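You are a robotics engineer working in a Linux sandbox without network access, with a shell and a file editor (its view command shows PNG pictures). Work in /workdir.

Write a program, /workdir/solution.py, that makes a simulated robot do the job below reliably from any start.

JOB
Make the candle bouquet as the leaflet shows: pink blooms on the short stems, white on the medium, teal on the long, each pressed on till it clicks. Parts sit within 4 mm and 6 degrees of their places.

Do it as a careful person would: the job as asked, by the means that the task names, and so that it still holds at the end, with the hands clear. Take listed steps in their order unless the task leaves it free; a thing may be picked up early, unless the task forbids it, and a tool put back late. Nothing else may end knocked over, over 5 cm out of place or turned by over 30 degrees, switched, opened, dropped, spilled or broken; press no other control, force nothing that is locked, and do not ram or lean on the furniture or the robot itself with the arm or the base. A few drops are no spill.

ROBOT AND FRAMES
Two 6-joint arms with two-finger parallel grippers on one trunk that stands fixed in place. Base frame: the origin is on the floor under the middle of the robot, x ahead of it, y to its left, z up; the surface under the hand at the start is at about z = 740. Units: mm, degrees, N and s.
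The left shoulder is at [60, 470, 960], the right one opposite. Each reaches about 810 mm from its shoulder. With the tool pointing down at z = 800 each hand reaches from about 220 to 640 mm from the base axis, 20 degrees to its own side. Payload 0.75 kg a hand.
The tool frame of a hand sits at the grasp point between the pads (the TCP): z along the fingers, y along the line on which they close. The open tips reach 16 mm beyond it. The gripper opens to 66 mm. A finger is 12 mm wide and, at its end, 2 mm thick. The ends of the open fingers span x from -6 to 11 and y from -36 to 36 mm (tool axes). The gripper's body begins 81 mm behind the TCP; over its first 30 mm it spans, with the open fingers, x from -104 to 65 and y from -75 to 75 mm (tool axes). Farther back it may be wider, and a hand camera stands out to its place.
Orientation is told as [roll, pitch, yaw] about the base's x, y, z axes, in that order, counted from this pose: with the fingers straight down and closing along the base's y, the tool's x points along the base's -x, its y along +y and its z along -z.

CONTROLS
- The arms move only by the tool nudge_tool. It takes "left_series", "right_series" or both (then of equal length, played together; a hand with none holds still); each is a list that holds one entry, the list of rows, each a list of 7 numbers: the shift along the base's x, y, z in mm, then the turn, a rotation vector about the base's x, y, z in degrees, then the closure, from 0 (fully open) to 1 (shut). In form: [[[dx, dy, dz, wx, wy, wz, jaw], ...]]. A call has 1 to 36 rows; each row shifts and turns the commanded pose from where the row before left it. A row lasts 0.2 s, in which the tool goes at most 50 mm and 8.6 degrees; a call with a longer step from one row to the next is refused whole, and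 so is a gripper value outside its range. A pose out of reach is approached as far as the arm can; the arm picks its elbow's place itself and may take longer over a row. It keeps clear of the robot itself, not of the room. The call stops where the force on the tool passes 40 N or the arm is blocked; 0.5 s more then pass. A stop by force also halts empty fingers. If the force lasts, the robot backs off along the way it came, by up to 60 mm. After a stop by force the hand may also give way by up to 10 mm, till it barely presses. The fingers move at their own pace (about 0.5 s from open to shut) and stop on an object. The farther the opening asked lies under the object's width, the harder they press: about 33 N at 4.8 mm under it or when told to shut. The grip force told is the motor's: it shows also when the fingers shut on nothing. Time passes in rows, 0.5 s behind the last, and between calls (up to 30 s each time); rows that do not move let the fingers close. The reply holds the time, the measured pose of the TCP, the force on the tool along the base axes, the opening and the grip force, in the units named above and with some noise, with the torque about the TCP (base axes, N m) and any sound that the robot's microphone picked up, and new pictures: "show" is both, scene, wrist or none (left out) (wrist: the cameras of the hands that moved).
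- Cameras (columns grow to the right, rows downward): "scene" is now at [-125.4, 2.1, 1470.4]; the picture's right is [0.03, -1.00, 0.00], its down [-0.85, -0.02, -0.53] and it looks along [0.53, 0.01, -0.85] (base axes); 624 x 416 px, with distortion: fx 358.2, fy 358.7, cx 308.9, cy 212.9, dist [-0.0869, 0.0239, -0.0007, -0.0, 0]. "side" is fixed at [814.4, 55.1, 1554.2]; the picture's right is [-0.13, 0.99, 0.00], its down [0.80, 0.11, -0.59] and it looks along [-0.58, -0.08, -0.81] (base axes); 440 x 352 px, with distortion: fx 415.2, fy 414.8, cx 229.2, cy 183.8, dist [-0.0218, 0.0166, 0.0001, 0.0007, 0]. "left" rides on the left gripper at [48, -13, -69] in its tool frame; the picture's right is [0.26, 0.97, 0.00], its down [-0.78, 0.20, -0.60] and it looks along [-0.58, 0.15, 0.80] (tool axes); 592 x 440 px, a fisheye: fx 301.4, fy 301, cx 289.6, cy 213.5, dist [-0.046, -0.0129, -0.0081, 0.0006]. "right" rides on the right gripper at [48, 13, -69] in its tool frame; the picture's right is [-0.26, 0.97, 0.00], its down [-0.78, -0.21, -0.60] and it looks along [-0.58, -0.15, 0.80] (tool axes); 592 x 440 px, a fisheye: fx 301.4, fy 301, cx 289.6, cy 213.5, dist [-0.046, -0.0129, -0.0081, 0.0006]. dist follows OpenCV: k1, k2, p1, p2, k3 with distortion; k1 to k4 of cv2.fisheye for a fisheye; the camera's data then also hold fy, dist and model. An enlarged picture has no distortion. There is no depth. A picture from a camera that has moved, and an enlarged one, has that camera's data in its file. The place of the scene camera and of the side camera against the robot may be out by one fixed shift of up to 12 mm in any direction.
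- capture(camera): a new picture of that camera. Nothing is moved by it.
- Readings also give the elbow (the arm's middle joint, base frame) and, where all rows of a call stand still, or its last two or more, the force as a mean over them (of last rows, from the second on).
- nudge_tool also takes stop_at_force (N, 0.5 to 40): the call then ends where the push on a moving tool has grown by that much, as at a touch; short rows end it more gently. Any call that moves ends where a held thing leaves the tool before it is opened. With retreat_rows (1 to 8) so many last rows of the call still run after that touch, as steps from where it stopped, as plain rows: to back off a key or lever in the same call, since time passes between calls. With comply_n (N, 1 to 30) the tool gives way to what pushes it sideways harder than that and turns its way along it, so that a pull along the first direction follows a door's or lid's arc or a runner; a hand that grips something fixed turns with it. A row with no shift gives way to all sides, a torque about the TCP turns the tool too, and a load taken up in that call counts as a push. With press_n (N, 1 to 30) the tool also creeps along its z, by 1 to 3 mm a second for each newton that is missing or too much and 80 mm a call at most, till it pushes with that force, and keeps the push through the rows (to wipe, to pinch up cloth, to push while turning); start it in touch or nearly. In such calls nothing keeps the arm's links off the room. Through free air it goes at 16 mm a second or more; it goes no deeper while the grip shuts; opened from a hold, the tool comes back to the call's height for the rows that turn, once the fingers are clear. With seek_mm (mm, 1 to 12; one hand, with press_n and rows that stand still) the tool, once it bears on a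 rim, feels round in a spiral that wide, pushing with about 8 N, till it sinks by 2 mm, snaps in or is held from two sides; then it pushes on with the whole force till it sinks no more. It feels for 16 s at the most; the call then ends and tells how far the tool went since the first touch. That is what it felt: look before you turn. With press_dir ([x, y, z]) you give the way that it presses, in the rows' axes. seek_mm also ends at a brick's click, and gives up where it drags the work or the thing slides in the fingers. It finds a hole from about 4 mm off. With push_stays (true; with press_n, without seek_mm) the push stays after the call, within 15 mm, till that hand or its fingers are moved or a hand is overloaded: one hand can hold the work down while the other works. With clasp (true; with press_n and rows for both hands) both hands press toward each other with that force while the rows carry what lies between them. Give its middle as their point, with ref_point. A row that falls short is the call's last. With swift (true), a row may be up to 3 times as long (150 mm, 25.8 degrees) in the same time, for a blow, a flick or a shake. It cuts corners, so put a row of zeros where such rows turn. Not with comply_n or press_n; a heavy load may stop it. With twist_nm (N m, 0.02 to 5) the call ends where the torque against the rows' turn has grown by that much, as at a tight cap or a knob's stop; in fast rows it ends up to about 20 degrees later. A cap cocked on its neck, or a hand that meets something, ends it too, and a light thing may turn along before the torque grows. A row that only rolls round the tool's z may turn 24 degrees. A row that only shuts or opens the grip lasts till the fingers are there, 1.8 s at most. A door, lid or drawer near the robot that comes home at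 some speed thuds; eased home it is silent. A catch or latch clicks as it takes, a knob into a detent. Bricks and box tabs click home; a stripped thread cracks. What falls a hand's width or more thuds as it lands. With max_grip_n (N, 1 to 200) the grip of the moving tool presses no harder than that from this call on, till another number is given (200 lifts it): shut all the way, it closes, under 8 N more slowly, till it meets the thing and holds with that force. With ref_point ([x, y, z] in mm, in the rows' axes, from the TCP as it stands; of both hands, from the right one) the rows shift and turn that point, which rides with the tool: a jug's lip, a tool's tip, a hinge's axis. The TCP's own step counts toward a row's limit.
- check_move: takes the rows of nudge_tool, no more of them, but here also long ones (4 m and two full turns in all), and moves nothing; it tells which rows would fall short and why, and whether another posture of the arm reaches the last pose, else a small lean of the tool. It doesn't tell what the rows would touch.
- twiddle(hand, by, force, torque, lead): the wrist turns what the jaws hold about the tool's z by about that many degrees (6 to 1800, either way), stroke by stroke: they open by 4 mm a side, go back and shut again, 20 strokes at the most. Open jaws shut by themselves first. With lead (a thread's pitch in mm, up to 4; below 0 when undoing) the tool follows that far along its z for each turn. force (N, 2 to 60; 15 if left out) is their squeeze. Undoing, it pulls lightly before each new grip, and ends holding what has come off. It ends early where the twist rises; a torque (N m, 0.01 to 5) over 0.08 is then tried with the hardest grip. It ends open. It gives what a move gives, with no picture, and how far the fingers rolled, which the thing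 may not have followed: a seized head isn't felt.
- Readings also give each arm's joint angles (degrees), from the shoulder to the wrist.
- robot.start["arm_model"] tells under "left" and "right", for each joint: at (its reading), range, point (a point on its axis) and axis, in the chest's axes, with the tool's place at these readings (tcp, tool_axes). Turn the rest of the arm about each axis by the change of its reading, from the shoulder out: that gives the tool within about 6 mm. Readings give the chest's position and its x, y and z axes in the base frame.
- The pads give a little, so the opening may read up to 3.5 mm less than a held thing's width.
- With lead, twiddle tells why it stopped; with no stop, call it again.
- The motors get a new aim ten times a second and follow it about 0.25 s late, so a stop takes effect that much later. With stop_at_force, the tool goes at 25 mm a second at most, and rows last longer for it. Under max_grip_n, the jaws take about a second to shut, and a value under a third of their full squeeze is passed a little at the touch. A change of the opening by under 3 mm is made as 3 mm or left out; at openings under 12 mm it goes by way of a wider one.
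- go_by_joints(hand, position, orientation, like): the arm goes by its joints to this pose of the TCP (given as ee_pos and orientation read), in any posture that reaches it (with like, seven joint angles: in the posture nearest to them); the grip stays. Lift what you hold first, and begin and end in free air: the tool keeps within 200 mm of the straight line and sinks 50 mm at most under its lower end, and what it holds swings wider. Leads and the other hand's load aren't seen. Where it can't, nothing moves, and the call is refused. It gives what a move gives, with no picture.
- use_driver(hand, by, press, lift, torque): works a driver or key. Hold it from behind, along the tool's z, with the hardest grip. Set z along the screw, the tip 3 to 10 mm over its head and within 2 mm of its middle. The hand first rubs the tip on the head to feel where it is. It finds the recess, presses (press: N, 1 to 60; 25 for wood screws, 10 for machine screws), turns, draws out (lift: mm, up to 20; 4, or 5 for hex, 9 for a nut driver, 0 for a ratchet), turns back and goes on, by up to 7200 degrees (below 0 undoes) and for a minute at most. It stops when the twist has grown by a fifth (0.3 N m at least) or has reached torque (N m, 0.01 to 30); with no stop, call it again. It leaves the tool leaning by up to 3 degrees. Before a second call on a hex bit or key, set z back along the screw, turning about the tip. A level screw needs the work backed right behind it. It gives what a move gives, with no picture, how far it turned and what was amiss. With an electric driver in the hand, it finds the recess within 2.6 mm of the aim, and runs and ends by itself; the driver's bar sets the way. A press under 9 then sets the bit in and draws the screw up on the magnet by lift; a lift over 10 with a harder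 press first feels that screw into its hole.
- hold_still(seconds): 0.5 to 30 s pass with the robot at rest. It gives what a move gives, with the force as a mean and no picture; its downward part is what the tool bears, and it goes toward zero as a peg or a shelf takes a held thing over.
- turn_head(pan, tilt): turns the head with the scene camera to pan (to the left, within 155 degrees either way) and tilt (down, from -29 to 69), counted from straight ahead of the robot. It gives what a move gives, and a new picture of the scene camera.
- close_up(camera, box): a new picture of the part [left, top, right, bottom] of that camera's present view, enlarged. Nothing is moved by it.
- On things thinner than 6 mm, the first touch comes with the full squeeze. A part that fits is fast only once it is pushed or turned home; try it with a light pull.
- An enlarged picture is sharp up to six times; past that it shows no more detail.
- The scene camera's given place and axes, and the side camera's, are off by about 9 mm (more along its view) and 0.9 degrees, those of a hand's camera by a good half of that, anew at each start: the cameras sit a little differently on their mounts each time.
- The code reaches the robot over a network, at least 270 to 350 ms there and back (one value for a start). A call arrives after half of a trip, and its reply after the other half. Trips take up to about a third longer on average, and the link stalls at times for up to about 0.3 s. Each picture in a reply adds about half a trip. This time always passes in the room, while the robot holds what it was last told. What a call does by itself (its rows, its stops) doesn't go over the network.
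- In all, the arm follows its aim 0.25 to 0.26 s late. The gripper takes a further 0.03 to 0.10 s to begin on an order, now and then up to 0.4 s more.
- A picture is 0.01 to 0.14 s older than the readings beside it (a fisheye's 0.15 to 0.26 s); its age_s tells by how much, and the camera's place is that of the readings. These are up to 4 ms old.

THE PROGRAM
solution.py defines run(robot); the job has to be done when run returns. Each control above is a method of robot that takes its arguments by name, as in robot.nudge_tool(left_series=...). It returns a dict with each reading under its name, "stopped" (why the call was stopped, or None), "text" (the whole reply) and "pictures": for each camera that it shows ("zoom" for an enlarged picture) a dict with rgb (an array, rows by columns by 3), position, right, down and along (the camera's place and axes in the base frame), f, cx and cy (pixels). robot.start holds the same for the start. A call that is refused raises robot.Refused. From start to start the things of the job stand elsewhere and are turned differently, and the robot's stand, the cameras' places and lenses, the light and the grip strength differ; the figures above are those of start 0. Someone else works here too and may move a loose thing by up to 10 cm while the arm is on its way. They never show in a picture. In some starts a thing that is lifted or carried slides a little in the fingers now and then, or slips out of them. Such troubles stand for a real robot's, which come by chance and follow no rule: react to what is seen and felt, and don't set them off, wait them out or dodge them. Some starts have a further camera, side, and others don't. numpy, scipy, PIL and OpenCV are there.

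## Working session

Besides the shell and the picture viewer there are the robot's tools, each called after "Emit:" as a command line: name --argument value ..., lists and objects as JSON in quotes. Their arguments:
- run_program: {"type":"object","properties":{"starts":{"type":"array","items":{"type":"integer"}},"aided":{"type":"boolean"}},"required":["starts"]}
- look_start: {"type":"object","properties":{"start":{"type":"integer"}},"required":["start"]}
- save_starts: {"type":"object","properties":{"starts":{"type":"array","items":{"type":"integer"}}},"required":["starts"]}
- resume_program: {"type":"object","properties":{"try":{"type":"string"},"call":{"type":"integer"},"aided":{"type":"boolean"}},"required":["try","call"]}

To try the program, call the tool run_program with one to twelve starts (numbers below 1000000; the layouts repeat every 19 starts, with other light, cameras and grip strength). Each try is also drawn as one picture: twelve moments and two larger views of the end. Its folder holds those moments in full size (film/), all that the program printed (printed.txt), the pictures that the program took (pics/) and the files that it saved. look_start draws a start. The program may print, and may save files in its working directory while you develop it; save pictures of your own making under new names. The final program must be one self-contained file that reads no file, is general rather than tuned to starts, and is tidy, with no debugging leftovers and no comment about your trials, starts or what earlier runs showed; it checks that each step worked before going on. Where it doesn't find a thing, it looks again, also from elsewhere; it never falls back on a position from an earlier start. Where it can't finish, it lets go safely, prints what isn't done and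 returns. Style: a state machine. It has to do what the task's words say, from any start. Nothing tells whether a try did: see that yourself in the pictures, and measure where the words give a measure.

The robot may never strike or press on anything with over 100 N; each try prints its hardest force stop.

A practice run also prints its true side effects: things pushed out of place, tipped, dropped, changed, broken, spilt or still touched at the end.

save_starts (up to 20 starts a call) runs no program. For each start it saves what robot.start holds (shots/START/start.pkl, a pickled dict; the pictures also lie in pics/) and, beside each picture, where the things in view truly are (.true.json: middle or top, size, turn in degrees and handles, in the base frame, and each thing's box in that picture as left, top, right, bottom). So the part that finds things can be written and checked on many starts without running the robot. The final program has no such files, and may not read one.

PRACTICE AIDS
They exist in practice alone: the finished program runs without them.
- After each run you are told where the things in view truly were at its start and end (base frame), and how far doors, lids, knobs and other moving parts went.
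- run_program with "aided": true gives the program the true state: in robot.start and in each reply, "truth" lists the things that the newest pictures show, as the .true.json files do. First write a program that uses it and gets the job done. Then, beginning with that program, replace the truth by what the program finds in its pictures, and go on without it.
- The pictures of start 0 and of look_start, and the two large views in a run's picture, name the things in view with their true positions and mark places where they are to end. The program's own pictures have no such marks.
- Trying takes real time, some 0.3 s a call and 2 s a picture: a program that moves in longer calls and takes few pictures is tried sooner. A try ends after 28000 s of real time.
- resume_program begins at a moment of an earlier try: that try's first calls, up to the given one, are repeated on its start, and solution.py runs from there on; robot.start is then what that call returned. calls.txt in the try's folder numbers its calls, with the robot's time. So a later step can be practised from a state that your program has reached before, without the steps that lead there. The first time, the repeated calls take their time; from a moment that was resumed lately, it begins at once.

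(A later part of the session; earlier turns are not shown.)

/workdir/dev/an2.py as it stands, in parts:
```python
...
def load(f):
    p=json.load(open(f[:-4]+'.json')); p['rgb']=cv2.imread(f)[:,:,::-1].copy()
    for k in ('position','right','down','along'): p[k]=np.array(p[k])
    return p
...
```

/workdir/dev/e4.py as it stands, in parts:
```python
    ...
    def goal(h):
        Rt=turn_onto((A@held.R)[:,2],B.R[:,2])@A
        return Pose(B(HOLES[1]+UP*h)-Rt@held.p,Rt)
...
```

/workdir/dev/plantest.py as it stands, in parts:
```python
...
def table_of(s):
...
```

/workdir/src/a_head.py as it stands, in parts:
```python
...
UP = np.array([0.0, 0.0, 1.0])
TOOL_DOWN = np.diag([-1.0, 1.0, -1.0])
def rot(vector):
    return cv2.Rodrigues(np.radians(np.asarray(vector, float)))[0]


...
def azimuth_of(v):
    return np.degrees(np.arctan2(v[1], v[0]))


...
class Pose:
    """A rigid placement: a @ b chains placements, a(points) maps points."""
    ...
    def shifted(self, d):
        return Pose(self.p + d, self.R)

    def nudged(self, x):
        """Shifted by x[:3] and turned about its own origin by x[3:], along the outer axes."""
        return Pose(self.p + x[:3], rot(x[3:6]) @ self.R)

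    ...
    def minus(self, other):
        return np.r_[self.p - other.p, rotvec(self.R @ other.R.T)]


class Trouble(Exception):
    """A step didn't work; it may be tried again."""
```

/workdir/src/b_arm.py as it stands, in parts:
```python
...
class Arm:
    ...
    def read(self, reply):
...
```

```bash
cd /workdir && cat src/e_scene.py src/f_plan.py
```

```text
# ---------------------------------------------------------------- finding things on the table

WORK_AREA = np.array([[170.0, -520.0], [720.0, 420.0]])


def table_grid(step, z):
    axes = [np.arange(low, high, step) for low, high in WORK_AREA.T]
    return np.stack(np.meshgrid(*axes, [z], indexing="ij"), axis=-1)[:, :, 0]


def best_placement(view, outlines_from, places, yaws):
    """The upright pose among these places and yaws whose outlines match best, and that match."""
    middle = places.mean(axis=0)
    found = [best_shift([view], outlines_from, Pose(middle, rot([0, 0, yaw])), places - middle, gap=4.0) for yaw in yaws]
    return max(found, key=lambda entry: entry[1])


def find_leaflet(view):
    places = table_grid(7.0, TABLE_Z).reshape(-1, 3)
    places = places[(places[:, 0] > 400) & (np.abs(places[:, 1]) < 320)]
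    pose, match = best_placement(view, leaflet_outlines, places, np.arange(-33, 34, 1.5))
    return pose if match > 0.35 else None


def find_planter(view):
    """The planter's rough pose: a white top of its size with the teal stripe on the side that faces the camera."""
    places = table_grid(4.0, TABLE_Z + PLANTER_HEIGHT).reshape(-1, 3)
    top = view.tint_at("white", places[:, None] + ring(45, 0, 10)[0]).mean(axis=1)
    near = unit((view.cam.p - places) * [1, 1, 0])
    stripe = view.tint_at("teal", places[:, None] + near[:, None] * np.arange(55, 95, 5)[:, None] - 31 * UP).max(axis=1)
    best, best_match = None, 0.3
    places = places[(top > 0.55) & (stripe > 0.4)]
    while len(places):
        group = np.linalg.norm(places - places[0], axis=1) < 130
        pose, match = best_placement(view, planter_outlines(), places[group], np.arange(0, 90, 3.0))
        if match > best_match:
            best, best_match = pose, match
        places = places[~group]
    return best


def fit_planter(views, guess, free_holes, reach):
    """The planter's exact pose in one camera's frame, if it is within reach mm of the guess."""
    outlines_from = planter_outlines(free_holes)
    if reach > 5:
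        shifts = shifts_across(views[0], guess.p, reach, 2.0, (-10, 0, 10))
        guess = max((best_shift(views[:1], outlines_from, guess.turned(rot([0, 0, turn])), shifts) for turn in (-4, 0, 4)),
                    key=lambda entry: entry[1])[0]
    tilt = 3.0 if views[0].fisheye else 1.0
    fit = Fit(views, outlines_from, guess, [12, 12, 12, tilt, tilt, 4], [6, 4, 3, 2, 1.5, 1, 1])
    return fit.pose if fit.share > 0.3 else None


def find_rack(view):
    """The pose of the full rack: its origin at the first stem's foot, x along the row."""
    step = 3.0
    feet = table_grid(step, TABLE_Z + RACK_FLOOR)
    across = unit(np.cross(UP, feet - view.cam.p))

    def green(height, aside=0.0):
        return view.tint_at("green", feet + height * UP + aside * across)

    likeness = {}
    for kind, length in STEM_LENGTH.items():
        shaft = np.mean([green(z) for z in np.linspace(RACK_HEIGHT, length - 3, 8)], axis=0)
        collar = green(length - 10, 4.5) * green(length - 10, -4.5)
        likeness[kind] = shaft * (1 + collar) * (1 - 0.3 * green(length + 12)) * (1 - 0.5 * green(length - 30, 9) * green(length - 30, -9))
    cells = np.array(np.unravel_index(np.argsort(likeness[RACK_ORDER[-1]], axis=None)[-400:], feet.shape[:2]))
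    yaws = np.arange(0, 360, 1.0)
    pitch = np.array([heading(yaw)[:2] for yaw in yaws]).T * RACK_PITCH / step
    total = sum(map_coordinates(likeness[kind], cells[:, :, None] - k * pitch[:, None], order=1)
                for k, kind in enumerate(RACK_ORDER[::-1])) / len(RACK_ORDER)
    cell, turn = np.unravel_index(total.argmax(), total.shape)
    origin = feet[tuple(cells[:, cell])] - heading(yaws[turn]) * RACK_PITCH * (len(RACK_ORDER) - 1)
    return Pose(origin, rot([0, 0, yaws[turn]])) if total.max() > 0.6 else None


def bloom_likeness(view, colour, feet):
    """How much an upright bloom of this colour seems to stand at each of these points, from 0 to 1."""
    disc = view.tint_at("yellow", feet[:, None] + ring(3.2, DISC_HEIGHT, 6)[0]).mean(axis=1)
    return disc * view.tint_at(colour, feet[:, None] + ring(11.0, DISC_HEIGHT - 1, 12)[0]).mean(axis=1)


def find_blooms(view):
    """Colour and foot of each upright bloom that seems to stand on the table, the clearest first."""
    feet = table_grid(2.0, TABLE_Z).reshape(-1, 3)
    feet = feet[view.tint_at("yellow", feet + DISC_HEIGHT * UP) > 0.3]
    colours = list(BLOOM_FOR.values())
    likeness = np.array([bloom_likeness(view, colour, feet) for colour in colours])
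    found = []
    while likeness.size and likeness.max() > 0.35:
        colour, index = np.unravel_index(likeness.argmax(), likeness.shape)
        found.append((colours[colour], feet[index]))
        likeness[:, np.linalg.norm(feet - feet[index], axis=1) < 1.6 * BLOOM_RADIUS] = 0
    return found


# ---------------------------------------------------------------- what is where, and how to get at it

PLATFORM = Solid(Pose([-130, 0, 633]), (300, 900, 200))
TABLE_TOP = Solid(Pose([500, 0, TABLE_Z - 100]), (1000, 1500, 100))
STEM_GRIP = {kind: length - 34.0 for kind, length in STEM_LENGTH.items()}
BLOOM_GRIP, STEM_OPENING, BLOOM_RELEASE = 21.0, 24.0, 58.0
TILTS = np.arange(20.0, 71.0, 5.0)
SINK_DEPTHS = (34.0, 22.0)
NO_WAY = 1000.0


class Table:
    """What is known of the things on the table."""

    def __init__(self):
        self.planter = self.leaflet = self.rack = None
        self.racked = dict(enumerate(RACK_ORDER))
        self.loose = {}
        self.planted, self.crowned = {}, set()

    def slot(self, index):
        return self.rack([index * RACK_PITCH, 0, 0])

    def stem_foot(self, hole):
        return self.planter(HOLES[hole] - HOLE_DEPTH * UP)

    def seat(self, hole):
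        """Where the bloom's socket ends up on the stem in this hole."""
        return self.stem_foot(hole) + (STEM_LENGTH[self.planted[hole]] - PEG_LENGTH) * UP

    def free_holes(self):
        return [hole for hole in range(len(HOLES)) if hole not in self.planted]

    def highest(self):
        """The height of the bouquet so far."""
        return max([self.planter.p[2]] + [self.seat(hole)[2] + (WICK_HEIGHT if hole in self.crowned else PEG_LENGTH) for hole in self.planted])

    def sources(self, part):
        """Name and grip point of each part of this kind that waits to be used."""
        if part in STEM_LENGTH:
            return {("slot", index): self.slot(index) + STEM_GRIP[part] * UP for index, kind in self.racked.items() if kind == part}
        return {("loose", index): foot + BLOOM_GRIP * UP for index, (colour, foot) in self.loose.items() if colour == part}

    def solids(self, but=None):
        solids = [PLATFORM, TABLE_TOP, Solid(self.planter.shifted(-PLANTER_HEIGHT / 2 * UP), (PLANTER_HALF, PLANTER_HALF, PLANTER_HEIGHT / 2)),
                  Solid(self.rack @ Pose([2 * RACK_PITCH, 0, RACK_HEIGHT / 2 - RACK_FLOOR]), (2 * RACK_PITCH + 28, 18, RACK_HEIGHT / 2))]
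        if self.leaflet:
            face = self.leaflet @ Pose(R=rot([0, LEAFLET_LEAN, 0])) @ Pose([5, 0, LEAFLET_HEIGHT / 2])
            solids.append(Solid(face, (5, LEAFLET_HALF, LEAFLET_HEIGHT / 2)))
        solids += [column(self.slot(index), STEM_LENGTH[kind], 6) for index, kind in self.racked.items() if ("slot", index) != but]
        solids += [column(foot, 29, BLOOM_RADIUS) for index, (_, foot) in self.loose.items() if ("loose", index) != but]
        solids += [column(self.stem_foot(hole), STEM_LENGTH[kind], 6) for hole, kind in self.planted.items() if ("hole", hole) != but]
        return solids + [column(self.seat(hole), 29, BLOOM_RADIUS) for hole in self.crowned if ("hole", hole) != but]

    def take(self, source):
        (self.racked if source[0] == "slot" else self.loose).pop(source[1], None)

    def put(self, part, hole):
        if part in STEM_LENGTH:
            self.planted[hole] = part
        else:
            self.crowned.add(hole)


class Approach:
    """Stations of a hand around a grip point: (mm back, mm up, wanted clearance). The first and last are in free air."""

    def __init__(self, point, stations, opening, but=None):
        self.point, self.stations, self.opening, self.but = point, np.array(stations, float), opening, but

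    def pose(self, index, R, point=None):
        back, up, _ = self.stations[index]
        ahead = unit(np.cross(R[:, 1], UP))
        return Pose((self.point if point is None else point) - back * ahead + up * UP, R)

    def rate(self, hand, table, tilts, eye=None):
        """The cheapest attitude of the hand for each tilt, as (cost, attitude); eye wants to see below the fingers."""
        turns = np.arange(-90.0, 91.0, 7.5)
        azimuths = azimuth_of(self.point - SHOULDER[hand]) + turns
        R = np.array([[attitude(azimuth, tilt) for azimuth in azimuths] for tilt in tilts])
        path = np.vstack([self.stations[:1]] + [np.linspace(a, b, int(np.ceil(np.hypot(*(b - a)[:2]) / 22)) + 1)[1:]
                                                for a, b in zip(self.stations, self.stations[1:])])
        points = self.point - np.array([heading(a) for a in azimuths])[:, None] * path[:, :1] + path[:, 1:2] * UP
        poses = Pose(np.broadcast_to(points, (len(tilts),) + points.shape), R[:, :, None])
        q = inverse(hand, poses, inverse(hand, Pose(np.broadcast_to(self.point, R.shape[:3]), R))[:, :, None])
        spare = (LONGEST_REACH - np.linalg.norm(wrist_of(hand, poses), axis=-1)).min(axis=-1)
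        wrist = np.nan_to_num(q[..., 4] * np.sign(q[..., :1, 4])).min(axis=-1)
        usable = np.all((q > JOINT_LOW + 4) & (q < JOINT_HIGH - 4), axis=(-1, -2)) & (spare > 0) & (wrist > 9)
        cost = np.where(usable, 3 * ramp(spare, 35, 0) ** 2 + 2 * ramp(wrist, 25, 9) ** 2 + 0.5 * (turns / 60) ** 2, NO_WAY)
        spheres = hand_spheres(hand, self.opening)
        offsets = np.einsum("nij,sj->nsi", R[usable], spheres[:, :3])
        centres = (poses.p[usable][:, :, None] + offsets[:, None]).astype(np.float32)
        for solid in table.solids(self.but):
            if solid.distance(self.point) < 330 and usable.any():
                gap = (solid.distance(centres) - spheres[:, 3]).min(axis=-1)
                cost[usable] += 4 * (ramp(gap / path[:, 2], 1, 0) ** 2).max(axis=-1) + NO_WAY * np.any(gap < 0.45 * path[:, 2] - 3, axis=-1)
        if eye is not None and usable.any():
            sight = unit(eye - self.point)
            toward = offsets[:, None] + np.linspace(20, 55, 4)[:, None, None] * UP
            hidden = np.linalg.norm(np.cross(toward, sight), axis=-1) < spheres[:, 3] + 4
            cost[usable] += 3 * hidden.any(axis=-1).mean(axis=-1)
        return [(cost[i].min(), R[i, cost[i].argmin()]) for i in range(len(tilts))]


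def pick_approach(part, source, point):
    if part in STEM_LENGTH:
        return Approach(point, [(40, 70, 30), (10, 12, 14), (0, 0, 12), (0, 60, 12)], STEM_OPENING, source)
    return Approach(point, [(20, 60, 30), (0, 14, 12), (0, 0, 10), (0, 75, 12)], FULL_OPENING, source)


def place_approaches(table, part, hole):
    if part not in STEM_LENGTH:
        stations = [(10, PEG_LENGTH + 40, 28), (0, PEG_LENGTH + 14, 14), (0, 0, 10), (12, 30, 12), (20, 55, 14)]
        return [Approach(table.seat(hole) + BLOOM_GRIP * UP, stations, BLOOM_RELEASE, ("hole", hole))]
    entry = max(table.highest() - table.planter.p[2] + 14, 45)
    return [Approach(table.planter(HOLES[hole] + STEM_GRIP[part] * UP),
                     [(0, entry, 28), (0, 8, 14), (0, -depth, 10), (24, 20 - depth, 10), (40, 45, 14)], STEM_OPENING, ("hole", hole))
            for depth in SINK_DEPTHS]


class Move:
    """How one hand takes a part and puts it in its place, leaning by the same tilt at both ends."""

    def __init__(self, cost, hand, tilt, part, hole, source, pick, pick_R, place, place_R):
        self.cost, self.hand, self.tilt, self.part, self.hole, self.source = cost, hand, tilt, part, hole, source
        self.pick, self.pick_R, self.place, self.place_R = pick, pick_R, place, place_R


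def plan_move(table, part, hole, eye):
    stem = part in STEM_LENGTH
    tilts = TILTS[TILTS >= 30] if stem else TILTS[TILTS <= 50]
    moves = []
    for hand in HANDS:
        picks = [(source, pick_approach(part, source, point)) for source, point in table.sources(part).items()]
        picks = [(source, pick, pick.rate(hand, table, tilts)) for source, pick in picks]
        if min((cost for _, _, rated in picks for cost, _ in rated), default=NO_WAY) >= NO_WAY:
            continue
        for rank, place in enumerate(place_approaches(table, part, hole)):
            placings = place.rate(hand, table, tilts, eye if stem else None)
            moves += [Move(rated[i][0] + placings[i][0] + rank + ((tilt - (38 if stem else 30)) / 20) ** 2,
                           hand, tilt, part, hole, source, pick, rated[i][1], place, placings[i][1])
                      for source, pick, rated in picks for i, tilt in enumerate(tilts)]
    return min((move for move in moves if move.cost < NO_WAY), key=lambda move: move.cost, default=None)


def plan_step(table, part, holes, eye):
    """The best order for one step of the leaflet: its cost, its first move, and the table afterwards."""
    options = []
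    for order in itertools.permutations(holes):
        state, moves = copy.deepcopy(table), []
        for hole in order:
            moves.append(plan_move(state, part, hole, eye))
            if moves[-1]:
                state.take(moves[-1].source)
            state.put(part, hole)
        options.append((sum(move.cost if move else NO_WAY for move in moves) + (not moves[0]), moves[0], state))
    return min(options, key=lambda option: option[0])


def leaflet_steps(diagonal):
    """Part and holes of each step; the short stems take this diagonal of the planter."""
    crossing = [hole for hole in (1, 2, 3, 4) if hole not in diagonal]
    return [("short", diagonal), ("pink", diagonal), ("medium", crossing), ("white", crossing), ("long", [0]), ("teal", [0])]


def choose_steps(table, eye):
    """The planter looks the same after a quarter turn, so the diagonal that is easier to work is taken."""

    def cost(steps):
        total, state = 0.0, table
        for part, holes in steps:
            step_cost, _, state = plan_step(state, part, holes, eye)
            total += step_cost
        return total

    return min((leaflet_steps([1, 3]), leaflet_steps([2, 4])), key=cost)
```

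```bash
cd /workdir && cat dev/an2.py dev/dbg.py dev/common.py dev/plantest.py dev/e9.py dev/e8.py dev/montage.py; ls dev/src_v0; cat dev/src_v0/e_hand.py; ls runs shots/0 shots/0/pics
```

```text
import sys, json, glob, pickle, os
sys.path.insert(0,'/workdir/dev')
for _f in sorted(glob.glob('/workdir/src/*.py')): exec(compile(open(_f).read(),_f,'exec'))
from montage import montage
np.set_printoptions(precision=2, suppress=True, linewidth=200)
def load(f):
    p=json.load(open(f[:-4]+'.json')); p['rgb']=cv2.imread(f)[:,:,::-1].copy()
    for k in ('position','right','down','along'): p[k]=np.array(p[k])
    return p
def draw(view,pose,outlines_from,scale=1,reach=1.0,im=None,gamma=0.7):
    if im is None:
        im=(255*(np.ascontiguousarray(view.picture['rgb'][:,:,::-1])/255.)**gamma).astype(np.uint8)
        im=cv2.resize(im,None,fx=scale,fy=scale,interpolation=cv2.INTER_CUBIC)
    for o in outlines_from(pose.inv()(view.cam.p)):
        if not len(o.points): continue
        e,n,s,f,sh=find_edges(view,pose,o,reach); u=view.project(pose(o.points))
        for a,b,ok in zip(u,e,f):
            if np.abs(a).max()>5000: continue
            good=ok and np.linalg.norm(a-b)<max(1.1,0.25*np.median(s))
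            cv2.circle(im,tuple(int(v) for v in np.round((a+.5)*scale-.5)),1,(255,0,255) if good else (0,0,255),-1)
    return im
def rectify(view,pose,xr,zr,k=20):
    # picture of the plane through the thing's axis that faces the camera
    eye=pose.inv()(view.cam.p); a=unit(np.cross(UP,eye))
    X,Z=np.meshgrid(np.arange(xr[0],xr[1],1/k),np.arange(zr[1],zr[0],-1/k))
    im=view.sample(view.rgb,view.project(pose(X[...,None]*a+Z[...,None]*UP)))
    im=np.ascontiguousarray((255*(im/255)**.6).astype(np.uint8)[:,:,::-1])
    for z in range(int(zr[0]),int(zr[1])):
        y=int((zr[1]-z)*k); cv2.line(im,(0,y),(12 if z%5==0 else 5,y),(0,255,255))
        if z%5==0: cv2.putText(im,str(z),(14,y+4),0,.4,(0,255,255))
    for x in range(int(xr[0]),int(xr[1])):
        u=int((x-xr[0])*k); cv2.line(im,(u,0),(u,12 if x%5==0 else 5),(0,255,255))
    return im

import pickle
np.set_printoptions(precision=2, suppress=True, linewidth=200)
def zoom_box(robot,h,u,half):
    W,H=(592,440) if h in HANDS else (624,416)
    x=np.clip(u[0],half,W-half); y=np.clip(u[1],half,H-half)
    return robot.close_up(camera=h,box=[int(x-half),int(y-half),int(x+half),int(y+half)])['pictures']['zoom']
import re
def truth(r,name): return [(t['centre'],t['tilt']) for t in r.get('truth',[]) if t['name'].startswith(name)]
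def say(a,tag): print(tag,'p',a.pose.p,'F',a.force,'w',a.width,a.reply['stopped'],{k:v for k,v in a.reply.items() if not re.match('left_|right_|chest|head|time|text|pict|truth|stopped|.*joints allow',k)})
def block(a,B,wide=True):
    v=a.look(); of=planter_outlines([0,2,3,4]); g=B
    if wide: g,m=best_shift(v,of,B,shifts_across(v,B.p,30,2,(-10,0,10)))
    f=Fit([v],of,g,[15,15,15,4,4,4] if wide else [3,3,3,1,1,1],[6,4,3,2,1.5,1,1]); print('block',f.pose.minus(B),f.count,f.share,f.sigma); return f.pose
exec(open('/workdir/dev/an2.py').read())
import time
def table_of(s):
    T={}
    for f in glob.glob(f'/workdir/shots/{s}/pics/*.true.json'):
        for t in json.load(open(f))['things']: T[(t['name'].split()[0],tuple(t['centre']))]=t
    g=lambda n:sorted([t for k,t in T.items() if k[0]==n],key=lambda t:t['centre'][0])
    tb=Table(); b=g('planter')[0]; tb.planter=Pose([*b['centre'][:2],800],rot([0,0,b['yaw']]))
    tb.rack=Pose([*g('short')[0]['centre'][:2],745])
    if g('bouquet'): l=g('bouquet')[0]; tb.leaflet=Pose([*l['centre'][:2],740],rot([0,0,l['yaw']+90]))@Pose([-96,0,0])
    tb.loose=dict(enumerate((c,np.array([*t['centre'][:2],740.])) for c in ('pink','white','teal') for t in g(c)))
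    return tb
eye=np.array([-125,0,1470.])
def one(s):
    tb=table_of(s); t0=time.time(); steps=choose_steps(tb,eye); t1=time.time(); out=f'{s} {t1-t0:.0f}s n{len(tb.loose)} '
    for part,holes in steps:
        holes=list(holes)
        while holes:
            _,m,_=plan_step(tb,part,holes,eye)
            if m is None: out+=f'| {part} NONE '; tb.put(part,holes.pop()); continue
            az=lambda R:azimuth_of(np.cross(R[:,1],UP))
            out+=f"|{part[0]}{m.hand[0].upper()}{m.tilt:.0f} {az(m.pick_R):.0f}>{az(m.place_R):.0f} c{m.cost:.0f}{'*' if m.place.stations[2][1]==-22 else ''}"
            tb.take(m.source); tb.put(part,m.hole); holes.remove(m.hole)
    return out
if __name__=='__main__':
    from multiprocessing import Pool
    for o in Pool(os.cpu_count()).map(one,range(19)): print(o)
def run(robot):
    L,R=Hand(robot,'left'),Hand(robot,'right')
    log=dict(fingers=[])
    for a in (L,R):
        log['fingers'].append((a.hand,robot.start['pictures'][a.hand],a.pose.p,a.pose.R))
        a.swing(inverse(a.hand,Pose([300,400*SIDE[a.hand],1050],attitude(-20*SIDE[a.hand],0)),a.q))
        log['fingers'].append((a.hand,a.look().picture,a.pose.p,a.pose.R))
    r=robot.turn_head(pan=0,tilt=54); v=View(r['pictures']['scene']); T=r['truth']
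    log['scene']=v.picture; log['truth']=T
    def z(points,m): return enlarge(robot,'scene',v,points,margin=m).picture
    log['planter']=z([np.array(t['centre'])+d for t in T if t['name'].startswith('planter') for d in np.r_[ring(85,30,8)[0],ring(85,-30,8)[0]]],10)
    log['rack']=z([[*t['centre'][:2],h] for t in T if 'stem' in t['name'] for h in t['foot_top_z']],15)
    log['blooms']=[(t['name'],t['centre'],z([t['centre']],0)) for t in T if 'bloom' in t['name']][::2]
    pickle.dump(log,open('log.pkl','wb'))
def jacobian(hand,q):
    p=forward(hand,q)[0]
    J=np.array([forward(hand,q+0.01*e)[0].minus(p)/0.01 for e in np.eye(6)]).T
    J[:3]*=180/np.pi/1000
    return J
def run(robot):
    L,R=Hand(robot,'left'),Hand(robot,'right'); R.jaw=1
    K=np.radians([50,280,220,15,28,15]); aim=R.pose
    def pink():
        r=robot.capture(camera='right'); t=[x for x in truth(r,'pink') if x[0][2]>800]; print('   ',t,truth(r,'short')[0],truth(r,'planter')); return np.array(t[0][0])
    pink()
    qc=R.q.copy(); corr=np.zeros(6); log=[]
    for F in (0,4,8,12,16,20,24,28,20,10,0):
        goal=Pose([*aim.p[:2],R.pose.p[2]],aim.R); qa=inverse('right',goal,R.q)
        corr+=0.7*(qa-R.q)
        new=qa+jacobian('right',qa).T@[0,0,-F,0,0,0]/K+corr
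        d=forward('right',new)[0].minus(forward('right',qc)[0]); qc=new
        r=R.play([d/3]*3+[np.zeros(6)]*2); say(R,f'F{F}'); tau=-jacobian('right',R.q).T@np.r_[R.force,r['right_torque']]
        print('   miss',R.pose.minus(aim),'lead',qc-R.q,'tau',tau); log.append((qc-R.q,tau)); pink()
        if r['stopped']: break
    R.grip(66); say(R,'open'); pink()
    pickle.dump(log,open('log.pkl','wb'))
import sys, cv2, numpy as np
def montage(files, out, cols=3, scale=1.0, crop=None, labels=None):
    ims=[]
    for i,f in enumerate(files):
        im=cv2.imread(f) if isinstance(f,str) else f.copy()
        if crop: im=im[crop[1]:crop[3],crop[0]:crop[2]]
        im=cv2.resize(im,None,fx=scale,fy=scale,interpolation=cv2.INTER_CUBIC if scale>1 else cv2.INTER_AREA)
        lab=labels[i] if labels else (f[-28:] if isinstance(f,str) else str(i))
        cv2.putText(im,lab,(3,13),0,0.45,(0,255,255),1)
        ims.append(im)
    h=max(i.shape[0] for i in ims); w=max(i.shape[1] for i in ims)
    rows=(len(ims)+cols-1)//cols
    M=np.zeros((rows*h,cols*w,3),np.uint8)
    for k,im in enumerate(ims):
        M[k//cols*h:k//cols*h+im.shape[0],k%cols*w:k%cols*w+im.shape[1]]=im
    cv2.imwrite(out,M)
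if __name__=='__main__':
    out=sys.argv[1]; cols=int(sys.argv[2]); scale=float(sys.argv[3])
    montage(sys.argv[4:],out,cols,scale)
a_head.py
b_arm.py
c_vision.py
d_parts.py
e_hand.py

# ---------------------------------------------------------------- cameras


def enlarge(robot, camera, view, points, mount=None, margin=8.0):
    """A close-up of the part of a camera's view that holds these points."""
    pixels = np.clip(view.project(points), 0, view.size - 1)
    half = min(max(np.ptp(pixels, axis=0).max() / 2 + margin, view.size[0] / 12), view.size.min() / 2)
    middle = np.clip((pixels.min(axis=0) + pixels.max(axis=0)) / 2, half, view.size - half)
    box = np.round(np.r_[middle - half, middle + half]).astype(int)
    return View(robot.close_up(camera=camera, box=box.tolist())["pictures"]["zoom"], mount)


def fit_mount(view, tool):
    """How a hand camera sits against its stated place, from the open fingers that it shows; None if unclear."""
    start, _ = best_shift(view, finger_outlines, tool, shifts_across(view, tool.p, 12, 1.5, (-15, -10, -5, 0, 5, 10, 15)))
    fit = Fit([view], finger_outlines, start, [6, 6, 6, 0.6, 0.6, 0.6], [3, 2, 1.2, 0.8, 0.8])
    return view.cam.inv() @ tool @ fit.pose.inv() @ view.cam if fit.share > 0.6 else None


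class Hand(Arm):
    """An arm with its camera."""

    mount = None

    def look(self):
        self.view = View(self.robot.capture(camera=self.hand)["pictures"][self.hand], self.mount)
        return self.view

    def zoom(self, points, margin=8.0):
        return enlarge(self.robot, self.hand, self.view, points, self.mount, margin)

runs:
002_start4
003_start4
004_start18
005_start18
006_start18
007_start18
008_start18
009_start18
009_start5
010_start18
011_start19
011_start20
011_start21
011_start22
011_start23
011_start24
011_start25
011_start26
011_start27
011_start28
011_start29
011_start30

shots/0:
pics
start.pkl

shots/0/pics:
000_left.json
000_left.png
000_left.true.json
000_right.json
000_right.png
000_right.true.json
000_scene.json
000_scene.png
000_scene.true.json
000_side.json
000_side.png
000_side.true.json
```

View /workdir/start0/pics/000_scene.png

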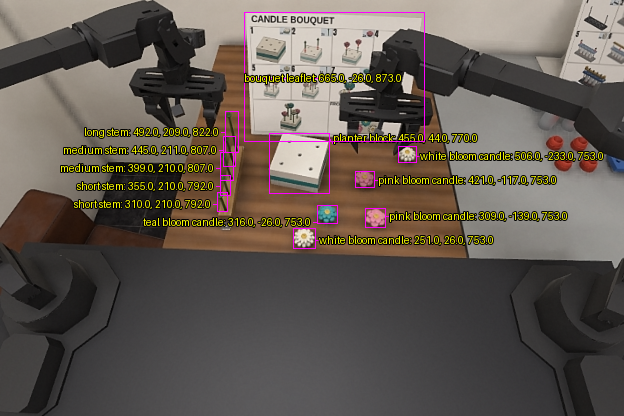

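```bash
cd /workdir && cat shots/0/pics/000_scene.true.json | head -c 1500; echo; cat > /tmp/l.py <<'E'
exec(open('/workdir/dev/plantest.py').read().split("eye=")[0])
for s in range(19):
    tb=table_of(s); print(s,'P',tb.planter.p[:2],round(azimuth_of(tb.planter.R[:,0])),'R',tb.rack.p[:2],'Lf',tb.leaflet.p[:2].round(),round(azimuth_of(tb.leaflet.R[:,0])),[(c[0],*f[:2].astype(int).tolist()) for c,f in tb.loose.values()])
E
python3 /tmp/l.py; ls runs/002_start4/pics runs/003_start4/pics
```

```text
{"time_s": 0.0, "things": [{"name": "planter block", "centre": [455.0, 44.0, 770.0], "size": [120.0, 120.0, 60.0], "yaw": 79.0, "tilt": 0, "foot_top_z": [740.0, 800.0], "box": [269, 133, 329, 193]}, {"name": "short stem", "centre": [310.0, 210.0, 792.0], "size": [14.0, 14.0, 94.0], "yaw": -90.0, "tilt": 0, "foot_top_z": [745.0, 839.0], "box": [217, 192, 227, 211]}, {"name": "short stem", "centre": [355.0, 210.0, 792.0], "size": [14.0, 14.0, 94.0], "yaw": -90.0, "tilt": 0, "foot_top_z": [745.0, 839.0], "box": [220, 175, 230, 195]}, {"name": "medium stem", "centre": [399.0, 210.0, 807.0], "size": [14.0, 14.0, 124.0], "yaw": -90.0, "tilt": 1, "foot_top_z": [745.0, 869.0], "box": [220, 152, 233, 180]}, {"name": "medium stem", "centre": [445.0, 211.0, 807.0], "size": [14.0, 14.0, 124.0], "yaw": -90.0, "tilt": 1, "foot_top_z": [745.0, 869.0], "box": [223, 136, 235, 166]}, {"name": "long stem", "centre": [492.0, 209.0, 822.0], "size": [14.0, 14.0, 154.0], "yaw": -90.0, "tilt": 1, "foot_top_z": [745.0, 899.0], "box": [225, 111, 238, 152]}, {"name": "pink bloom candle", "centre": [309.0, -139.0, 753.0], "size": [46.0, 46.0, 26.0], "yaw": 49.0, "tilt": 0, "foot_top_z": [740.0, 766.0], "box": [365, 208, 385, 227]}, {"name": "pink bloom candle", "centre": [421.0, -117.0, 753.0], "size": [46.0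, 46.0, 26.0], "yaw": -10.0, "tilt": 0, "foot_top_z": [740.0, 766.0], "box": [355, 171, 374, 187]}, {"name": "white bloom candle", "centre": [251.0, 26.0, 753.0], "size": [46.0, 46.0, 26.0], "yaw": 3
0 P [455.  44.] 79 R [310. 210.] Lf [569. -24.] -1 [('p', 309, -139), ('p', 421, -117), ('w', 251, 26), ('w', 506, -233), ('t', 316, -26)]
1 P [433. -36.] -71 R [310. 110.] Lf [ 616. -108.] 16 [('p', 288, 57), ('p', 316, -294), ('w', 315, -380), ('w', 492, -243), ('t', 338, -189)]
runs/002_start4/pics:
000_left.json
000_left.png
000_right.json
000_right.png
000_scene.json
000_scene.png
000_side.json
000_side.png
001_zoom.json
001_zoom.png
002_zoom.json
002_zoom.png
003_zoom.json
003_zoom.png
004_zoom.json
004_zoom.png
005_zoom.json
005_zoom.png
006_zoom.json
006_zoom.png
007_zoom.json
007_zoom.png
008_zoom.json
008_zoom.png
009_zoom.json
009_zoom.png
010_zoom.json
010_zoom.png
011_zoom.json
011_zoom.png

runs/003_start4/pics:
000_left.json
000_left.png
000_right.json
000_right.png
000_scene.json
000_scene.png
000_side.json
000_side.png
050_left.json
050_left.png
050_scene.json
050_scene.png
051_zoom.json
051_zoom.png
052_zoom.json
052_zoom.png
053_zoom.json
053_zoom.pngTraceback (most recent call last):
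  File "/tmp/l.py", line 3, in <module>
    tb=table_of(s); print(s,'P',tb.planter.p[:2],round(azimuth_of(tb.planter.R[:,0])),'R',tb.rack.p[:2],'Lf',tb.leaflet.p[:2].round(),round(azimuth_of(tb.leaflet.R[:,0])),[(c[0],*f[:2].astype(int).tolist()) for c,f in tb.loose.values()])
                                                                                                             ^^^^^^^^^^^^
AttributeError: 'NoneType' object has no attribute 'p'
```

```bash
cd /workdir && cat > /tmp/l.py <<'E'
exec(open('/workdir/dev/plantest.py').read().split("eye=")[0])
for s in range(19):
    tb=table_of(s); print(s,'P',tb.planter.p[:2],round(azimuth_of(tb.planter.R[:,0])),'R',tb.rack.p[:2],'Lf',(tb.leaflet.p[:2].round(),round(azimuth_of(tb.leaflet.R[:,0]))) if tb.leaflet else None,[(c[0],*f[:2].astype(int).tolist()) for c,f in tb.loose.values()])
E
python3 /tmp/l.py; python3 dev/montage.py /tmp/m.png 4 0.5 runs/002_start4/pics/00[1-8]_zoom.png
```

```text
0 P [455.  44.] 79 R [310. 210.] Lf (array([569., -24.]), -1) [('p', 309, -139), ('p', 421, -117), ('w', 251, 26), ('w', 506, -233), ('t', 316, -26)]
1 P [433. -36.] -71 R [310. 110.] Lf (array([ 616., -108.]), 16) [('p', 288, 57), ('p', 316, -294), ('w', 315, -380), ('w', 492, -243), ('t', 338, -189)]
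2 P [443. -61.] 86 R [360. 160.] Lf None [('p', 460, -272), ('p', 558, 10), ('w', 400, 49), ('w', 576, -63), ('t', 313, -206)]
3 P [452.  28.] -105 R [310. 160.] Lf (array([ 618., -107.]), 19) [('p', 376, -94), ('p', 468, -281), ('w', 263, -257), ('w', 370, -170), ('t', 281, -114)]
4 P [401.  23.] -176 R [410. 110.] Lf None [('p', 340, -376), ('p', 538, -159), ('w', 459, -225), ('w', 574, 25), ('t', 348, -238)]
5 P [383. -50.] 127 R [260. 110.] Lf (array([521., -85.]), -6) [('p', 319, -175), ('p', 409, -210), ('w', 311, -376), ('w', 329, -296), ('t', 233, -346)]
6 P [360. -80.] -90 R [260. 110.] Lf (array([569., -59.]), 0) [('p', 269, -193), ('p', 310, -293), ('w', 405, -374), ('w', 480, -72), ('t', 388, 29)]
7 P [455.  58.] 6 R [360. 210.] Lf (array([646.,  22.]), 4) [('p', 293, -184), ('p', 508, -75), ('w', 355, -269), ('w', 434, -159), ('t', 483, -267)]
8 P [422.  13.] 94 R [310. 260.] Lf (array([609.,  62.]), 18) [('p', 313, 182), ('p', 327, -131), ('w', 410, -223), ('w', 448, 149), ('t', 288, 31)]
9 P [403.  -5.] -7 R [360. 160.] Lf (array([667., -10.]), -8) [('p', 325, -294), ('p', 423, -210), ('w', 558, -89), ('w', 568, -181), ('t', 435, -303)]
10 P [421.  66.] -9 R [260. 260.] Lf (array([556., 123.]), 8) [('p', 218, 154), ('p', 264, 1), ('w', 263, -131), ('w', 373, -198), ('t', 411, -80)]
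11 P [393. 165.] -88 R [310. 260.] Lf (array([602., 128.]), 5) [('p', 272, 119), ('p', 465, -46), ('w', 296, 4), ('w', 351, -90), ('t', 500, -220)]
12 P [403.  30.] -88 R [310. 260.] Lf (array([589., 122.]), 5) [('p', 284, -44), ('p', 396, -155), ('w', 315, -117), ('w', 388, 163), ('t', 513, -110)]
13 P [ 495. -103.] 26 R [360. 110.] Lf None [('p', 356, -279), ('p', 551, -267), ('w', 322, -387), ('w', 475, -273), ('t', 451, -371)]
14 P [312. -85.] -46 R [310. 160.] Lf (array([592.,   0.]), 10) [('p', 446, -122), ('p', 461, 62), ('w', 296, -248), ('w', 618, -259), ('t', 405, -219)]
15 P [548. -65.] -24 R [410. 110.] Lf None [('p', 370, -10), ('p', 624, -223), ('w', 419, -126), ('w', 422, -251), ('t', 508, -285)]
16 P [ 289. -103.] 77 R [310.  60.] Lf (array([580., -70.]), -10) [('p', 486, -419), ('p', 496, -289), ('w', 306, -363), ('w', 352, -270), ('t', 438, -9)]
17 P [420.  -9.] 6 R [360. 210.] Lf (array([662.,  45.]), 10) [('p', 562, 33), ('p', 593, -271), ('w', 311, 140), ('w', 366, -158), ('t', 403, -255)]
18 P [449.  43.] 159 R [310. 160.] Lf (array([559.,   3.]), 1) [('p', 271, 49), ('p', 439, -317), ('w', 268, -51), ('w', 292, -250), ('t', 321, -149)]
```

View /tmp/m.png

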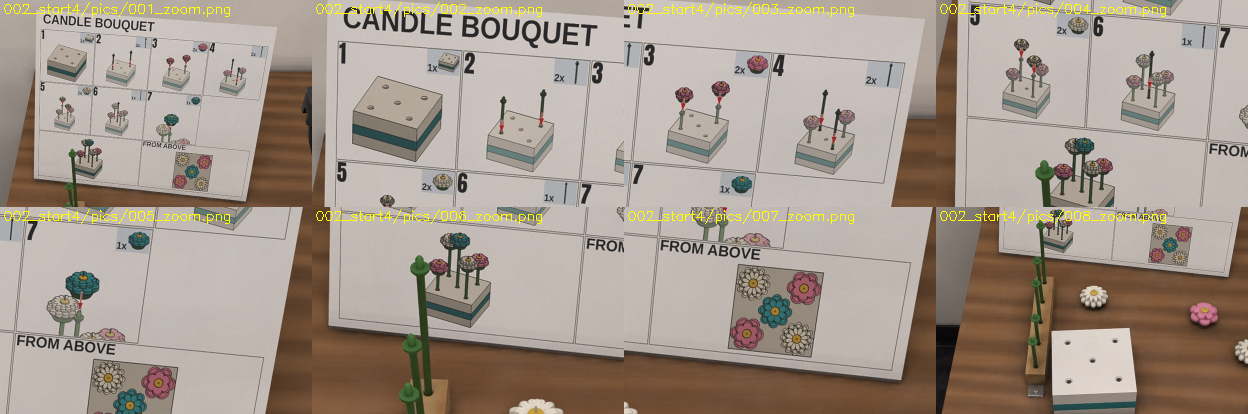

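```bash
cd /workdir && cp -r src dev/src_v1 && cat > src/b_arm.py <<'E'

# ---------------------------------------------------------------- arms

HANDS = ("left", "right")
SIDE = {"left": 1.0, "right": -1.0}
OTHER = {"left": "right", "right": "left"}
SHOULDER = {"left": np.array([60.0, 470.0, 960.0]), "right": np.array([60.0, -470.0, 960.0])}
UPPER_ARM, FOREARM, HAND_LENGTH, ELBOW_OFFSET = 305.85, 300.0, 199.7, 11.23
LONGEST_REACH = 589.0
FLANGE = np.array([[0.0, 0.0, 1.0], [0.0, 1.0, 0.0], [-1.0, 0.0, 0.0]])
JOINT_LOW = np.array([-165.0, -95.0, 15.0, -160.0, 10.0, -165.0])
JOINT_HIGH = np.array([165.0, 63.0, 165.0, 160.0, 117.0, 165.0])
FRICTION_BAND = np.array([0.16, 0.68, 0.43, 0.15, 0.2, 0.18])
STIFFNESS = np.array([1.15, 4.2, 6.4, 0.6, 1.8, 0.6])  # N m per degree
FULL_OPENING = 66.0


def elbow_of(hand, q):
    waist, lean = np.radians(-SIDE[hand] * q[..., 0]), np.radians(q[..., 1] + ELBOW_OFFSET)
    return SHOULDER[hand] + UPPER_ARM * np.stack([np.cos(waist) * np.sin(lean), np.sin(waist) * np.sin(lean), np.cos(lean)], axis=-1)


def wrist_of(pose):
    return pose.p - HAND_LENGTH * pose.R[..., 2]


def spare_reach(hand, pose):
    return LONGEST_REACH - np.linalg.norm(wrist_of(pose) - SHOULDER[hand], axis=-1)


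def forward(hand, q):
    """The tool's pose at joint angles q."""
    s = SIDE[hand]
    forearm = rot([0, 0, -s * q[0]]) @ rot([0, q[1] + q[2] - 90, 0])
    R = forearm @ rot([-s * q[3], 0, 0]) @ rot([0, q[4], 0]) @ rot([-s * q[5], 0, 0]) @ FLANGE
    return Pose(elbow_of(hand, q) + FOREARM * forearm[:, 0] + HAND_LENGTH * R[:, 2], R)


def inverse(hand, pose):
    """Joint angles for one pose or many, with the elbow up and the wrist bent forward; NaN beyond the arm's length."""
    s, w = SIDE[hand], wrist_of(pose) - SHOULDER[hand]
    d = np.linalg.norm(w, axis=-1)
    d = np.where((d > 30) & (d < UPPER_ARM + FOREARM), d, np.nan)
    waist = np.arctan2(w[..., 1], w[..., 0])
    lean = np.arctan2(np.hypot(w[..., 0], w[..., 1]), w[..., 2]) - np.arccos((UPPER_ARM**2 + d * d - FOREARM**2) / (2 * UPPER_ARM * d))
    bend = np.arccos((d * d - UPPER_ARM**2 - FOREARM**2) / (2 * UPPER_ARM * FOREARM))
    across = np.stack([-np.sin(waist), np.cos(waist), 0 * waist], axis=-1)
    along = np.stack([np.cos(waist) * np.sin(lean + bend), np.sin(waist) * np.sin(lean + bend), np.cos(lean + bend)], axis=-1)
    M = np.stack([along, across, np.cross(along, across)], axis=-2) @ pose.R @ FLANGE.T
    q = np.stack([-s * waist, lean, bend, -s * np.arctan2(M[..., 1, 0], -M[..., 2, 0]),
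                  np.arccos(np.clip(M[..., 0, 0], -1, 1)), -s * np.arctan2(M[..., 0, 1], M[..., 0, 2])], axis=-1)
    return np.degrees(q) + [0, -ELBOW_OFFSET, ELBOW_OFFSET, 0, 0, 0]


def reaches(hand, pose):
    q = inverse(hand, pose)
    return np.all((q > JOINT_LOW) & (q < JOINT_HIGH), axis=-1) & (spare_reach(hand, pose) > 0)


class Arm:
    """One arm. Its joints are springs that stick, so commands lead them by a friction band and by the load."""

    def __init__(self, robot, name):
        self.robot, self.name = robot, name
        self.band, self.slack = FRICTION_BAND.copy(), np.zeros(6)
        self.opening, self.sounds = FULL_OPENING, ""
        self.read(robot.start)

    def read(self, reply):
        key = self.name + "_"
        turn = Rotation.from_euler("xyz", reply[key + "orientation"], degrees=True).as_matrix()
        self.pose = Pose(reply[key + "ee_pos"], turn @ TOOL_DOWN)
        told = np.array(reply[key + "joint angles"])[[0, 1, 3, 4, 5, 6]]
        exact = inverse(self.name, self.pose)
        self.q = exact if np.abs(exact - told).max() < 1.0 else told
        self.width = reply[key + "grip_width"]
        self.force = np.array(reply.get(key + "mean force", reply[key + "force"]))
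        self.sounds += str(reply.get("heard", ""))
        return reply

    def play(self, rows):
        """A move that is cut short leaves the command at the measured pose."""
        rows = [[float(v) for v in row] + [1 - self.opening / FULL_OPENING] for row in rows]
        try:
            reply = self.read(self.robot.nudge_tool(**{self.name + "_series": [rows]}))
        except self.robot.Refused as refusal:
            raise Trouble(f"the {self.name} arm's move was refused: {refusal}")
        if reply["stopped"] or any("out of reach" in key for key in reply):
            self.slack = np.zeros(6)
            raise Trouble(f"the {self.name} arm's move ended early: {reply['stopped'] or 'out of reach'}")

    def grip(self, opening):
        if opening != self.opening or abs(self.width - opening) > 3:
            self.opening = opening
            self.play([np.zeros(6)] * 2)

    def follow(self, path):
        """Goes through these joint angles, one to a row, and learns from where it ends."""
        if np.isnan(path).any():
            raise Trouble(f"the {self.name} arm doesn't reach")
        q, slack = self.q, self.slack
        command, rows = forward(self.name, q + slack), []
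        for previous, waypoint in zip([q, *path], path):
            slack = np.where(np.abs(waypoint - previous) > 0.02 / len(path), self.band * np.sign(waypoint - previous), slack)
            following = forward(self.name, waypoint + slack)
            rows.append(following.minus(command))
            command = following
        self.play(rows + [np.zeros(6)])
        lead, moved = path[-1] + slack - self.q, np.abs(self.q - q) > 0.12
        surprise = np.clip(lead - slack, -0.4, 0.4) * moved * (np.abs(path[-1] - q).max() < 12)
        self.band = np.clip(self.band + 0.15 * surprise * np.sign(slack) * (slack * self.slack < -0.5 * self.band**2),
                            0.4 * FRICTION_BAND, 2.5 * FRICTION_BAND)
        self.slack = np.where(moved, slack + 0.4 * surprise, np.clip(lead, -1.3 * self.band, 1.3 * self.band))

    def swing(self, q):
        """Turns all joints evenly to these angles."""
        poses = [forward(self.name, waypoint) for waypoint in np.linspace(self.q, q, 11)]
        count = 10 * max(rows_for(b.minus(a), 25.0, 5.0) for a, b in zip(poses, poses[1:]))
        path = np.linspace(self.q, q, int(count) + 3)[1:]
        for part in np.array_split(path, len(path) // 35 + 1):
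            self.follow(part)

    def line(self, goal, stride=16.0):
        """Goes straight to a pose, by stride mm a row."""
        way = goal.minus(self.pose)
        count = int(np.clip(np.ceil(rows_for(way, stride, 3.0)), 2, 35))
        self.follow(np.array([inverse(self.name, self.pose.nudged(way * step / count)) for step in range(1, count + 1)]))

    def settle(self, goal, within, stride=16.0):
        for _ in range(3):
            self.line(goal, stride)
            miss = goal.minus(self.pose)
            if np.linalg.norm(miss[:3] * [1, 1, 0.5]) < within and np.linalg.norm(miss[3:]) < max(within, 1.0):
                break

    def lean(self, command):
        """Moves the command from where it leads the joints now to these joint angles."""
        self.play([forward(self.name, command).minus(forward(self.name, self.q + self.slack)) / 3] * 3 + [np.zeros(6)] * 2)
        self.slack = command - self.q

    def push(self, aim, force):
        """Bears straight down with about this force, at the place and in the attitude of aim."""
        q = inverse(self.name, Pose([*aim.p[:2], self.pose.p[2]], aim.R))
        pose = forward(self.name, q)
        levers = np.array([forward(self.name, q + 0.01 * e).p[2] - pose.p[2] for e in np.eye(6)]) * np.degrees(0.1)
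        sinking = inverse(self.name, pose.shifted(-2 * UP)) - q
        self.lean(q - force * levers / STIFFNESS + self.band * np.clip(sinking / 0.05, -1, 1))

    def relax(self):
        self.lean(self.q)


def rows_for(way, stride, turn):
    return max(np.linalg.norm(way[:3]) / stride, np.linalg.norm(way[3:]) / turn)

E
python3 - <<'E'
import pickle
s=pickle.load(open('/workdir/shots/0/start.pkl','rb'))
print(s.keys()); print(s['arm_model']['left']); print({k:(v if k!='rgb' else 0) for k,v in s['pictures']['left'].items()})
E
cat runs/011_start19/calls.txt | head -20; ls runs/011_start19 runs/011_start19/pics
```

```text
dict_keys(['stopped', 'text', 'time_s', 'left_ee_pos', 'left_orientation', 'left_force', 'left_torque', 'left_grip_width', 'left_gripper_force', 'left_joint angles', 'left_elbow', 'right_ee_pos', 'right_orientation', 'right_force', 'right_torque', 'right_grip_width', 'right_gripper_force', 'right_joint angles', 'right_elbow', 'chest position', 'chest axes', 'head pan, tilt', 'pictures', 'arm_model'])
{'at': [39.65, 3.85, 0.0, 95.76, -0.05, 81.31, 39.44], 'range': [[-175.0, 175.0], [-104.0, 70.0], [0.0, 0.0], [2.0, 178.0], [-175.0, 175.0], [-105.0, 126.0], [-175.0, 175.0]], 'point': [[60.0, 470.0, -48.1], [60.0, 470.0, 0.0], [60.0, 470.0, 0.0], [121.3, 419.2, 295.3], [273.1, 293.4, 261.9], [349.0, 230.5, 245.2], [347.7, 231.6, 140.5]], 'axis': [[0.0, 0.0, -1.0], [0.6382, 0.7699, 0.0], [0.0, 0.0, 0.0], [0.6382, 0.7699, 0.0], [-0.7591, 0.6292, 0.167], [0.6383, 0.7698, 0.0008], [0.0118, -0.0109, 0.9999]], 'slides': [False, False, False, False, False, False, False], 'tcp': [346.7, 232.6, 45.5], 'tool_axes': [[-0.9999, 0.003, 0.0111], [0.0031, 0.9999, 0.0108], [-0.011, 0.0109, -0.9999]]}
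{'position': array([ 299.4,  218.4, 1074.8]), 'right': array([-0.2534,  0.9673,  0.0123]), 'down': array([0.7831, 0.1976, 0.5897]), 'along': array([ 0.5679,  0.1591, -0.8076]), 'f': 301.4, 'cx': 289.6, 'cy': 213.5, 'fy': 301.0, 'dist': array([-0.046 , -0.0129, -0.0081,  0.0006]), 'model': 'fisheye', 'age_s': 0.235, 'rgb': 0}
1 1.5 s go_by_joints
2 1.8 s capture
3 4.0 s go_by_joints
4 4.4 s capture
5 5.9 s turn_head
6 6.6 s close_up
7 7.1 s close_up
8 7.6 s close_up
9 8.1 s close_up
10 8.6 s close_up
11 9.2 s close_up
12 9.7 s close_up
runs/011_start19:
calls.txt
film
film.png
log.pkl
pics
printed.txt
solution.py

runs/011_start19/pics:
000_left.json
000_left.png
000_right.json
000_right.png
000_scene.json
000_scene.png
000_side.json
000_side.png
002_left.json
002_left.png
004_right.json
004_right.png
005_scene.json
005_scene.png
006_zoom.json
006_zoom.png
007_zoom.json
007_zoom.png
008_zoom.json
008_zoom.png
009_zoom.json
009_zoom.png
010_zoom.json
010_zoom.png
011_zoom.json
011_zoom.png
012_zoom.json
012_zoom.png
```

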